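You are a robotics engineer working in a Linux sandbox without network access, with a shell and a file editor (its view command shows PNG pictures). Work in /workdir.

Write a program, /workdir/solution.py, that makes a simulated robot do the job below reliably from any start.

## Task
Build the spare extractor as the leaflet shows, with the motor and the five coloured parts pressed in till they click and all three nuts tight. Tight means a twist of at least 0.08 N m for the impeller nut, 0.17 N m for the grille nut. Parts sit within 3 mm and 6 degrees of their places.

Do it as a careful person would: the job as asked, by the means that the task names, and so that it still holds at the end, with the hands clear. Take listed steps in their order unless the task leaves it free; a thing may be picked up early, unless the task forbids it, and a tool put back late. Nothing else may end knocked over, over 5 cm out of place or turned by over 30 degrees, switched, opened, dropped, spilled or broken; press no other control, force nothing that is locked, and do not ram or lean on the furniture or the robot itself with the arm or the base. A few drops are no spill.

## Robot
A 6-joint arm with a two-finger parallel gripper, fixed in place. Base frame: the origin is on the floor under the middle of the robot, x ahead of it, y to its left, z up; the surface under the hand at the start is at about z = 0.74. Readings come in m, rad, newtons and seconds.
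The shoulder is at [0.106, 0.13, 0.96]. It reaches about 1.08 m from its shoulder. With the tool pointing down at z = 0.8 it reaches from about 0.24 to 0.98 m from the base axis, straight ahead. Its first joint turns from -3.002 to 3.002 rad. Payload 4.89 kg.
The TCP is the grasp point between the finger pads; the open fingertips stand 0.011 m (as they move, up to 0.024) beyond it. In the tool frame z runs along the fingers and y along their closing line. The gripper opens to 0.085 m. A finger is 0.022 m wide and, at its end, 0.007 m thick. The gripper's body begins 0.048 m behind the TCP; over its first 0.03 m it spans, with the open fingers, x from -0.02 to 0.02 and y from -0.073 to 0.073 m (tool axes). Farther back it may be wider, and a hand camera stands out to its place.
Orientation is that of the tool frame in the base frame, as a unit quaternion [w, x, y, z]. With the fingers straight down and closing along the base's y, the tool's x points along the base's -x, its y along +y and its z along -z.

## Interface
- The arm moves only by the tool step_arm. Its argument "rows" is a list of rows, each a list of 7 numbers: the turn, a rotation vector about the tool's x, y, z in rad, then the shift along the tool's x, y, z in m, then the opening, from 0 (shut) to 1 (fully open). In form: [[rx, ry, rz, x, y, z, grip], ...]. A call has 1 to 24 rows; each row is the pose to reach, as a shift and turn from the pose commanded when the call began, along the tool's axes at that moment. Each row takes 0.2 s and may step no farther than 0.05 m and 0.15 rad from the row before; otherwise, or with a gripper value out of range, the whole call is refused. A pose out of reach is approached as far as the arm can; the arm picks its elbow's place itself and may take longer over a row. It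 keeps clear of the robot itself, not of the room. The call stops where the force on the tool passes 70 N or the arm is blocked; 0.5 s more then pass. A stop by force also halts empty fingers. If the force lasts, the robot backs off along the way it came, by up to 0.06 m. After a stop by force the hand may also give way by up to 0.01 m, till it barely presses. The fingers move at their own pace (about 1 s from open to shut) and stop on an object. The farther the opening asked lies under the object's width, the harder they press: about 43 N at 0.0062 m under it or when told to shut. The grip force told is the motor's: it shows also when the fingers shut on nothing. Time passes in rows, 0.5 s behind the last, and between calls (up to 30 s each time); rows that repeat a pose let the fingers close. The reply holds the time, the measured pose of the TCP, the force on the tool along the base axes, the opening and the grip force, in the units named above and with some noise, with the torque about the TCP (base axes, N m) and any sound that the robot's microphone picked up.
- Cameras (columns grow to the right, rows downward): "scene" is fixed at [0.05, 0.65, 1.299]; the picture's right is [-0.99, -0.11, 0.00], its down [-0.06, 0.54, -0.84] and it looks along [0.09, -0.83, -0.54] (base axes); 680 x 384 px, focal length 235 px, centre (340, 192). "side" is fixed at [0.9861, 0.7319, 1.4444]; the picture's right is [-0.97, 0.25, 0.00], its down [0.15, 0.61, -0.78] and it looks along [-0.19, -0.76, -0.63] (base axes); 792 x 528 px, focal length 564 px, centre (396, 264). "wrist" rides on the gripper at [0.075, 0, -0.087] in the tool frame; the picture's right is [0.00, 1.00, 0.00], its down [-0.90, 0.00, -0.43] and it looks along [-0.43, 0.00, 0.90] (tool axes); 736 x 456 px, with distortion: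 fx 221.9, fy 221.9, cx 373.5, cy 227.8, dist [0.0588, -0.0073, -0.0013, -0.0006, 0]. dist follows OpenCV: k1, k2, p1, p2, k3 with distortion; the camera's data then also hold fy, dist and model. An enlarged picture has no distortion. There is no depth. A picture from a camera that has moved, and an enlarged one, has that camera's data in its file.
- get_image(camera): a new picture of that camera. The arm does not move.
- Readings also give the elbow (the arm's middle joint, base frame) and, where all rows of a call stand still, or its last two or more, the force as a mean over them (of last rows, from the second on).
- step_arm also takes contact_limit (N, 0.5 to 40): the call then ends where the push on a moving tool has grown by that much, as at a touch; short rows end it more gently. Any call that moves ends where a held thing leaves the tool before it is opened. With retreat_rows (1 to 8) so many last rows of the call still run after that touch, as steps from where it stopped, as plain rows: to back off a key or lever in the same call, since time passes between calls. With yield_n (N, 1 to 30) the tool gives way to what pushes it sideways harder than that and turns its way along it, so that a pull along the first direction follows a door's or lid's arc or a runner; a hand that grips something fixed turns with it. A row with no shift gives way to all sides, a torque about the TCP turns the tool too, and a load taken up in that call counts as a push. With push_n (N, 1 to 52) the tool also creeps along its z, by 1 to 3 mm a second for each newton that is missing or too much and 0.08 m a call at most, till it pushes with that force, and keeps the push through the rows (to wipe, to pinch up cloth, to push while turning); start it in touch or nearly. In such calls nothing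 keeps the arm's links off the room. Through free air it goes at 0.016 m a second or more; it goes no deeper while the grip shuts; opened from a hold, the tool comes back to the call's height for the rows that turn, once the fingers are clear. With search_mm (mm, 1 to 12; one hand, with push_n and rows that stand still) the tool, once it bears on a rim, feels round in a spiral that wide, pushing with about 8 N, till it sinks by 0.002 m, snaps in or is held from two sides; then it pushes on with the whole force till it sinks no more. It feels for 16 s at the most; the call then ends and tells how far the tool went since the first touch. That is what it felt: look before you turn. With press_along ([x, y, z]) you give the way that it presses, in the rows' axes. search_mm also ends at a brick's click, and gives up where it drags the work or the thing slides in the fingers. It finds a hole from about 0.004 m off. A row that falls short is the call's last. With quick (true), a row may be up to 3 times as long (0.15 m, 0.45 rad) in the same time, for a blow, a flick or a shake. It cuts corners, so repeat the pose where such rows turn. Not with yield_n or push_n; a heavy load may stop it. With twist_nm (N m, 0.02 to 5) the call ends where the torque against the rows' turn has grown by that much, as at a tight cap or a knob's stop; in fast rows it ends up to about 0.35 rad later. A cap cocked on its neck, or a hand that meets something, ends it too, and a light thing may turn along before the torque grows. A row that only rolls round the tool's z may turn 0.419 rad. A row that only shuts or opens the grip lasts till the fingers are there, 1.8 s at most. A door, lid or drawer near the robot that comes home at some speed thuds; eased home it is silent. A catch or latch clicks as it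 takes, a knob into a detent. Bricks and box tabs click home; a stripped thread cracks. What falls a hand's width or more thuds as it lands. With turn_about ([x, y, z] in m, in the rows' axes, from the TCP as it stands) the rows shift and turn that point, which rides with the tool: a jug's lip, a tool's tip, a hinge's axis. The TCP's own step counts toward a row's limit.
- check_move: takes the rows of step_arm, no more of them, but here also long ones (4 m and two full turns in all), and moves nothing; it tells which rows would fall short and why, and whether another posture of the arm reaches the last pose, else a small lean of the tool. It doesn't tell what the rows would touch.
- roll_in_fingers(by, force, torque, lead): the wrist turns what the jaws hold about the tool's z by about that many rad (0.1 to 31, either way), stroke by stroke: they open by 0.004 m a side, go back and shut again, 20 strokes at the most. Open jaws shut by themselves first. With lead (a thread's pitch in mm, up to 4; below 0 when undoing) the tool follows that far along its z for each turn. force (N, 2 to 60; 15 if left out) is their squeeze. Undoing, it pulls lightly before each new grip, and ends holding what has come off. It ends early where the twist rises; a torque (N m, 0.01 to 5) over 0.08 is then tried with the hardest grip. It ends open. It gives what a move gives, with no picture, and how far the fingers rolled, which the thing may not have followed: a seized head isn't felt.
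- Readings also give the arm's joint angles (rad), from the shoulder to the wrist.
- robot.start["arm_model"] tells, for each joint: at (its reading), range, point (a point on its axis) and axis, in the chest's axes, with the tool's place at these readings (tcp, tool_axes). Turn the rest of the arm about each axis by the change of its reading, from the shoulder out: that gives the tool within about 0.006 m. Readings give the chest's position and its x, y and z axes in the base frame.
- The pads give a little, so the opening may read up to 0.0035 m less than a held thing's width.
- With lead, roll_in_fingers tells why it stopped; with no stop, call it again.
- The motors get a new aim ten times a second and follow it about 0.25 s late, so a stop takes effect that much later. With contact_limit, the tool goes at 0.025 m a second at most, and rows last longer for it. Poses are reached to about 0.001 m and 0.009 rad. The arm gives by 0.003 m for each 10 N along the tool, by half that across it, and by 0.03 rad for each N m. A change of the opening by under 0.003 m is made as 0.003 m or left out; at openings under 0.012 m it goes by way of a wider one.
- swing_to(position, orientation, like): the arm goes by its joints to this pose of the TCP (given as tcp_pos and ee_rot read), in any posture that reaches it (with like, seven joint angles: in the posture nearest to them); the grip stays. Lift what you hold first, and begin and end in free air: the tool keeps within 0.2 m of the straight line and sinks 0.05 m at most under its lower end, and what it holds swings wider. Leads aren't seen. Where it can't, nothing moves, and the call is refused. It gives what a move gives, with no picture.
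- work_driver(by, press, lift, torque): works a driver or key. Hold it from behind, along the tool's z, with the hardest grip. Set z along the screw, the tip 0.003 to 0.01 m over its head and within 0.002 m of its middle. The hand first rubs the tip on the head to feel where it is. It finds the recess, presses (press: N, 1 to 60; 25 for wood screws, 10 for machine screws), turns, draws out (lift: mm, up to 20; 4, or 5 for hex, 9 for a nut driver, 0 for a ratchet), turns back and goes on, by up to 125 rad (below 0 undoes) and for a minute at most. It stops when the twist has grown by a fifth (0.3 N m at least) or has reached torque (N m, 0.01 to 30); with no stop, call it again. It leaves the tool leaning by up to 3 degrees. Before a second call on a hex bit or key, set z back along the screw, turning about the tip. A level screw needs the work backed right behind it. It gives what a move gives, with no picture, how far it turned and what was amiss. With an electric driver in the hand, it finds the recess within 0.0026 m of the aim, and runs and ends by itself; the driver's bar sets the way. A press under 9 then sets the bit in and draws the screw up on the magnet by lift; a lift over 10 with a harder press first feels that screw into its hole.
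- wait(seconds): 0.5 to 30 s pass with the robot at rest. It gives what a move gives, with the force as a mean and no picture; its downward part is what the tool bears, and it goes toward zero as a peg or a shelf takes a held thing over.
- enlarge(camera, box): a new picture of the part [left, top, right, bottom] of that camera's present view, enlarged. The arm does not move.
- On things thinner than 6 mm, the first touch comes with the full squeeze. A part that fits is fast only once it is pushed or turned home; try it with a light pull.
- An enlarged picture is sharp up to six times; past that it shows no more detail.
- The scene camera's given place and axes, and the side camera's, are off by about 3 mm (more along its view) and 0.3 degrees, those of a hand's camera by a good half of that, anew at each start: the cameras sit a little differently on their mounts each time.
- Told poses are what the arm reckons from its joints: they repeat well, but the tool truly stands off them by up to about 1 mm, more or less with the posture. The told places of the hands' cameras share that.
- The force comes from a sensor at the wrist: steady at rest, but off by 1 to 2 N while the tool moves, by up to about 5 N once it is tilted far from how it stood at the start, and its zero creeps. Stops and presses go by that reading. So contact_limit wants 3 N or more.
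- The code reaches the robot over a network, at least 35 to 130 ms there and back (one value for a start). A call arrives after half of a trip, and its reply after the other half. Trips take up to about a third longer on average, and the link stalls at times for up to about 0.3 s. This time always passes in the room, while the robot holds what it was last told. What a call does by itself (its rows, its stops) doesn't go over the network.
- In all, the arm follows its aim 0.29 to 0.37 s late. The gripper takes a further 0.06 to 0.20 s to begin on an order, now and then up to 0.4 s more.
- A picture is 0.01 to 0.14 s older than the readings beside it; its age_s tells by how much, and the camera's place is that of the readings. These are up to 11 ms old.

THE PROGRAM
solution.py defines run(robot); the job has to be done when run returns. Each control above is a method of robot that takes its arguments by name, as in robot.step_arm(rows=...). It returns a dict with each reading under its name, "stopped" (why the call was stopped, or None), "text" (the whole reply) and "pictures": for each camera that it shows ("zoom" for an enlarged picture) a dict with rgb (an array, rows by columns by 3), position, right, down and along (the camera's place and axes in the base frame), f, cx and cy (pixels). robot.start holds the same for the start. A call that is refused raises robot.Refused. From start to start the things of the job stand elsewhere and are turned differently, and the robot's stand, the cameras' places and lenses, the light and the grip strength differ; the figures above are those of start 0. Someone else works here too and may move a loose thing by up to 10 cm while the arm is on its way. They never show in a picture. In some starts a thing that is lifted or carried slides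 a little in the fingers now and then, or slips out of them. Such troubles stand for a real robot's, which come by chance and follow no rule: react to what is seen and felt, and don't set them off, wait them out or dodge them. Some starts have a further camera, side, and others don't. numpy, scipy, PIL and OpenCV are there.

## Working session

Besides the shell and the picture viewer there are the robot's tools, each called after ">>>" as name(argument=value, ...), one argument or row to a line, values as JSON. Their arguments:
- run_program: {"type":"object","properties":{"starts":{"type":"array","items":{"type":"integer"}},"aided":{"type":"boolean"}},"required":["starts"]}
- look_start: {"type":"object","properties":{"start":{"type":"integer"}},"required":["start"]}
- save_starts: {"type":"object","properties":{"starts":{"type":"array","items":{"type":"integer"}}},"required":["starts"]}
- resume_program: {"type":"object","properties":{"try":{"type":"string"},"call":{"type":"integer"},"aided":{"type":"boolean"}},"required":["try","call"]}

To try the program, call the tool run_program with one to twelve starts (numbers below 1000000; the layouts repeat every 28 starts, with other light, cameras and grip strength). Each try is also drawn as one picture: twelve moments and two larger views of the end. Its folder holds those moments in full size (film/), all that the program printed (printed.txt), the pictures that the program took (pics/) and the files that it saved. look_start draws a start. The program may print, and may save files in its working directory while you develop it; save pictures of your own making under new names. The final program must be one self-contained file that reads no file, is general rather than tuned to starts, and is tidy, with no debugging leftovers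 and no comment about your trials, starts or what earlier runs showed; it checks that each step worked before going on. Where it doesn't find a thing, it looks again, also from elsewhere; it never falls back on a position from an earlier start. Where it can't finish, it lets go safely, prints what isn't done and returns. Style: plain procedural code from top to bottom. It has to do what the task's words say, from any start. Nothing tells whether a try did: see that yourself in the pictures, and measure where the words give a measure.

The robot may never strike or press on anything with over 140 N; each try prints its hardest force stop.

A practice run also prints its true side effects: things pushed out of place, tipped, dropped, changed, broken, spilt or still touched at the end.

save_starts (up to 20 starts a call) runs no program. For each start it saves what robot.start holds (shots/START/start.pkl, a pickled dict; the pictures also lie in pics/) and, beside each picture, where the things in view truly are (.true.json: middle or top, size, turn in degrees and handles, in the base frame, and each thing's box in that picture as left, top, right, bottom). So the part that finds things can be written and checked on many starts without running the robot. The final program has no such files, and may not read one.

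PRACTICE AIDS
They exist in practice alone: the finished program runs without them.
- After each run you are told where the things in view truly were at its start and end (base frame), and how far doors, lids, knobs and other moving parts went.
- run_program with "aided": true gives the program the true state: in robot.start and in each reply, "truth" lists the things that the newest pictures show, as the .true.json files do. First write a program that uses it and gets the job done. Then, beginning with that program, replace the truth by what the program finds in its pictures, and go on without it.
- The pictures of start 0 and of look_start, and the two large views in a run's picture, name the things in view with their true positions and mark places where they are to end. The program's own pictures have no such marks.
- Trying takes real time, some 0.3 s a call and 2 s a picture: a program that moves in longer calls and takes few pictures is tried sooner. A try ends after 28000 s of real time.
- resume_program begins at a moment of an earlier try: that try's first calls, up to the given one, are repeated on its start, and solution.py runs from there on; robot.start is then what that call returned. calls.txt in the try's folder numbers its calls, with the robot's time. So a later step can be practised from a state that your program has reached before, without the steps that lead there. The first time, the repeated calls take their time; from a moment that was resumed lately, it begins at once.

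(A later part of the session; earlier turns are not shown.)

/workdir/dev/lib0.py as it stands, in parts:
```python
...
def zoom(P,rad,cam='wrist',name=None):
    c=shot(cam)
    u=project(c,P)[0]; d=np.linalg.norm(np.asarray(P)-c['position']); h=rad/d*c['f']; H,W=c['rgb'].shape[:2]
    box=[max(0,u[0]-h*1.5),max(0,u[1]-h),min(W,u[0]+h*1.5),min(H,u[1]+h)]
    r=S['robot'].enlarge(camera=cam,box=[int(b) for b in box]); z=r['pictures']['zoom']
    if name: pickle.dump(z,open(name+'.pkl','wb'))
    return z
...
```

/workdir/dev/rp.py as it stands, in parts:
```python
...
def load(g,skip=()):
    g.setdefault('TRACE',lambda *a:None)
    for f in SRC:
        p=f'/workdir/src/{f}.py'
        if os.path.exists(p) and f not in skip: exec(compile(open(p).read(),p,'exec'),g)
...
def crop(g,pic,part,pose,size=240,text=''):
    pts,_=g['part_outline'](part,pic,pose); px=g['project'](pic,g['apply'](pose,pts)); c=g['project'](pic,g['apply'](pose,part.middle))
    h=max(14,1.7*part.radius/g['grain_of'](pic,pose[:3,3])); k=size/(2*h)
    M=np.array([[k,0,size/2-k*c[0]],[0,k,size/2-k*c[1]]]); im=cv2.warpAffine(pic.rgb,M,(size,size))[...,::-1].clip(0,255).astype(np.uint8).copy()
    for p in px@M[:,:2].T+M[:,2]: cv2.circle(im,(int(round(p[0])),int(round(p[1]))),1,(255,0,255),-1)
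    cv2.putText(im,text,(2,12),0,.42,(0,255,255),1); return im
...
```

```bash
cd /workdir; ls runs | head -8; for d in $(ls -d runs/00[1-3]*| head -3); do echo $d; ls $d/pics | grep png | tr '\n' ' ' | cut -c1-500; echo; done
```

```text
003_start0
004_start0
005_start0
006_start10
007_start10
008_start10
009_start10
010_start10
runs/003_start0
000_scene.png 000_side.png 000_wrist.png 001_zoom.png 002_zoom.png 003_zoom.png 004_zoom.png 005_zoom.png 
```

```bash
cd /workdir; python - <<'EOF'
import json,glob,os,numpy as np
from PIL import Image, ImageDraw
c={'0':(1.13,-0.252,0.873),'10':(0.855,0.294,0.873)}
good=[]
for d in sorted(glob.glob('runs/00[3-9]_start*')):
    L=np.array(c[d.split('start')[1]])
    for f in sorted(glob.glob(d+'/pics/*zoom.json')):
        j=json.load(open(f))
        if 'position' not in j: continue
        p=np.array(j['position']); v=L-p; dist=np.linalg.norm(v)
        im=Image.open(f[:-5]+'.png'); z=v@j['along']
        u=(v@j['right'])/z*j['f']+j['cx']; w=(v@j['down'])/z*j['f']+j['cy']
        if z>0 and -im.width<u<2*im.width and -im.height<w<2*im.height and dist<0.6: good.append((f[:-5]+'.png',round(dist,2),round(j['f']),round(u),round(w)))
for g in good[:24]: print(g)
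o=Image.new('RGB',(4*368,3*228))
for i,g in enumerate(good[:12]):
    m=Image.open(g[0]).convert('RGB').resize((368,228)); ImageDraw.Draw(m).text((4,4),g[0][5:],fill=(255,0,0)); o.paste(m,(i%4*368,i//4*228))
o.save('/tmp/leaf.png')
EOF
```

```text
('runs/004_start0/pics/003_zoom.png', np.float64(0.56), 465, 115, 308)
('runs/004_start0/pics/004_zoom.png', np.float64(0.56), 932, 109, 617)
('runs/004_start0/pics/005_zoom.png', np.float64(0.56), 932, -386, 617)
('runs/004_start0/pics/006_zoom.png', np.float64(0.56), 921, 112, 245)
('runs/004_start0/pics/007_zoom.png', np.float64(0.56), 922, -377, 245)
('runs/004_start0/pics/011_zoom.png', np.float64(0.54), 797, 325, -340)
('runs/005_start0/pics/003_zoom.png', np.float64(0.49), 465, 521, 246)
('runs/005_start0/pics/004_zoom.png', np.float64(0.49), 932, 923, 494)
('runs/005_start0/pics/005_zoom.png', np.float64(0.49), 932, 429, 494)
('runs/005_start0/pics/006_zoom.png', np.float64(0.49), 921, 916, 123)
('runs/005_start0/pics/007_zoom.png', np.float64(0.49), 922, 428, 123)
('runs/005_start0/pics/009_zoom.png', np.float64(0.49), 802, 622, 797)
('runs/006_start10/pics/003_zoom.png', np.float64(0.45), 550, 518, 794)
('runs/006_start10/pics/014_zoom.png', np.float64(0.4), 553, -321, 463)
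('runs/006_start10/pics/028_zoom.png', np.float64(0.37), 550, 1224, 67)
('runs/006_start10/pics/053_zoom.png', np.float64(0.53), 553, 170, 551)
('runs/006_start10/pics/055_zoom.png', np.float64(0.53), 1467, -154, 878)
('runs/006_start10/pics/064_zoom.png', np.float64(0.48), 550, 802, 494)
('runs/006_start10/pics/066_zoom.png', np.float64(0.48), 1279, 1080, 848)
```

View /tmp/leaf.png

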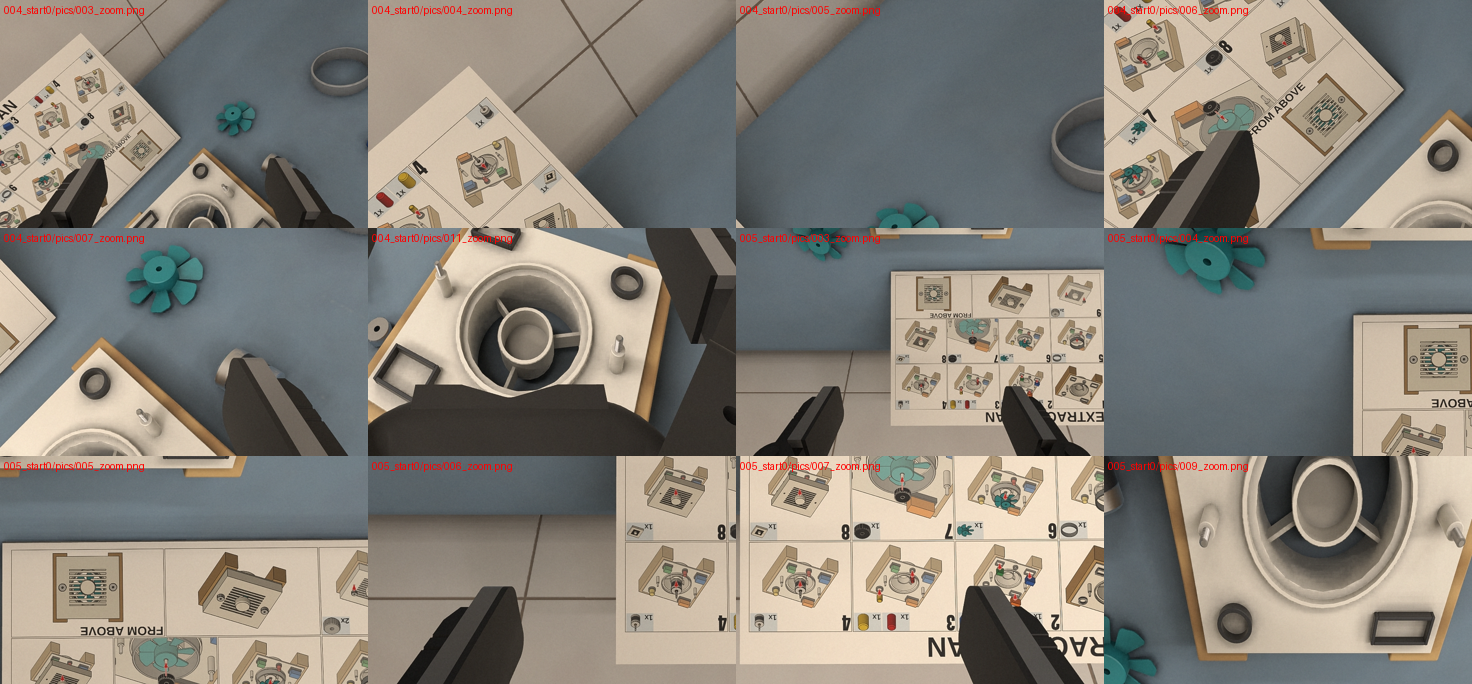

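```bash
cd /workdir; python - <<'EOF'
from PIL import Image
m=Image.open('runs/005_start0/pics/007_zoom.png').convert('RGB').rotate(180)
m.resize((m.width*2,m.height*2),Image.LANCZOS).crop((0,130,1472,912)).save('/tmp/leaf2.png')
EOF
```

```text
(no output)
```

View /tmp/leaf2.png

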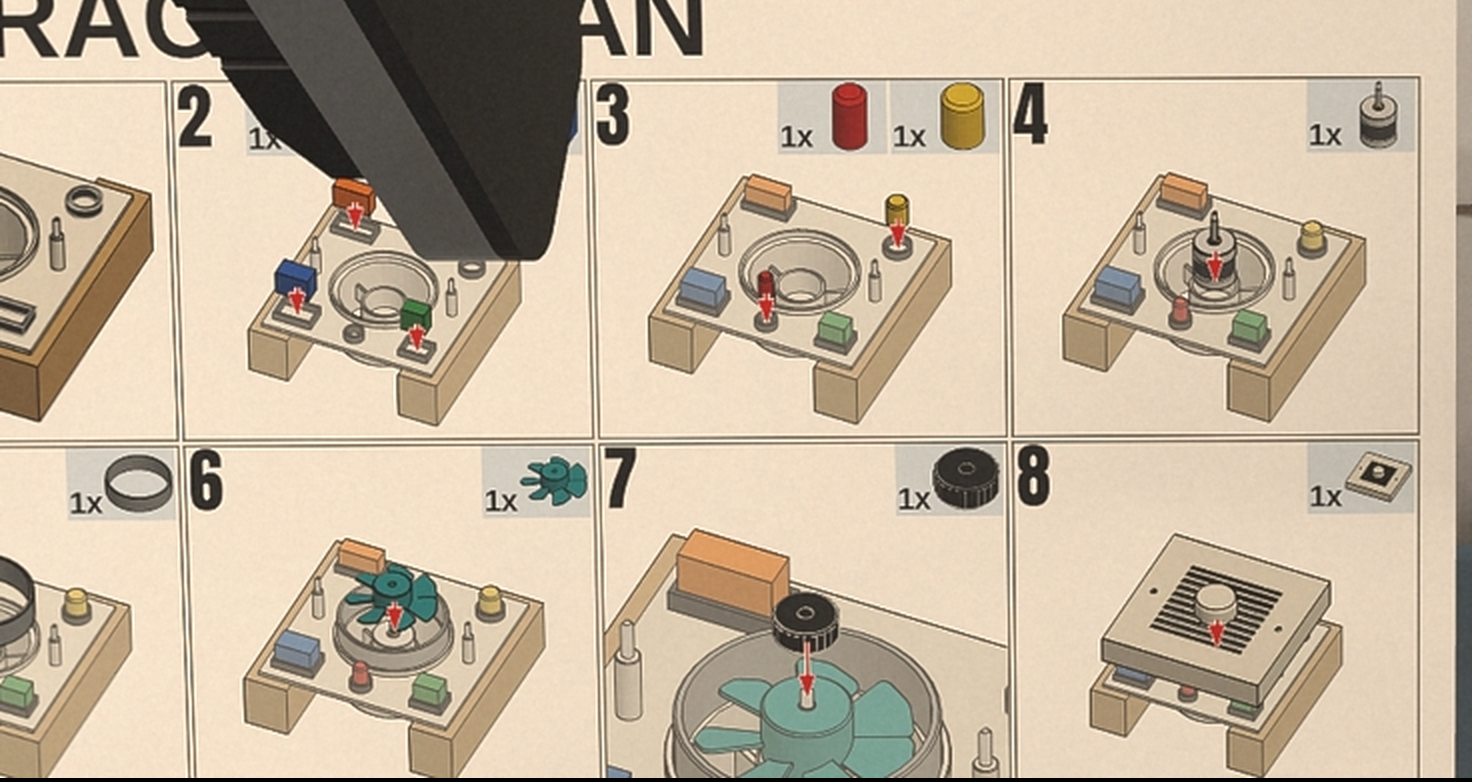

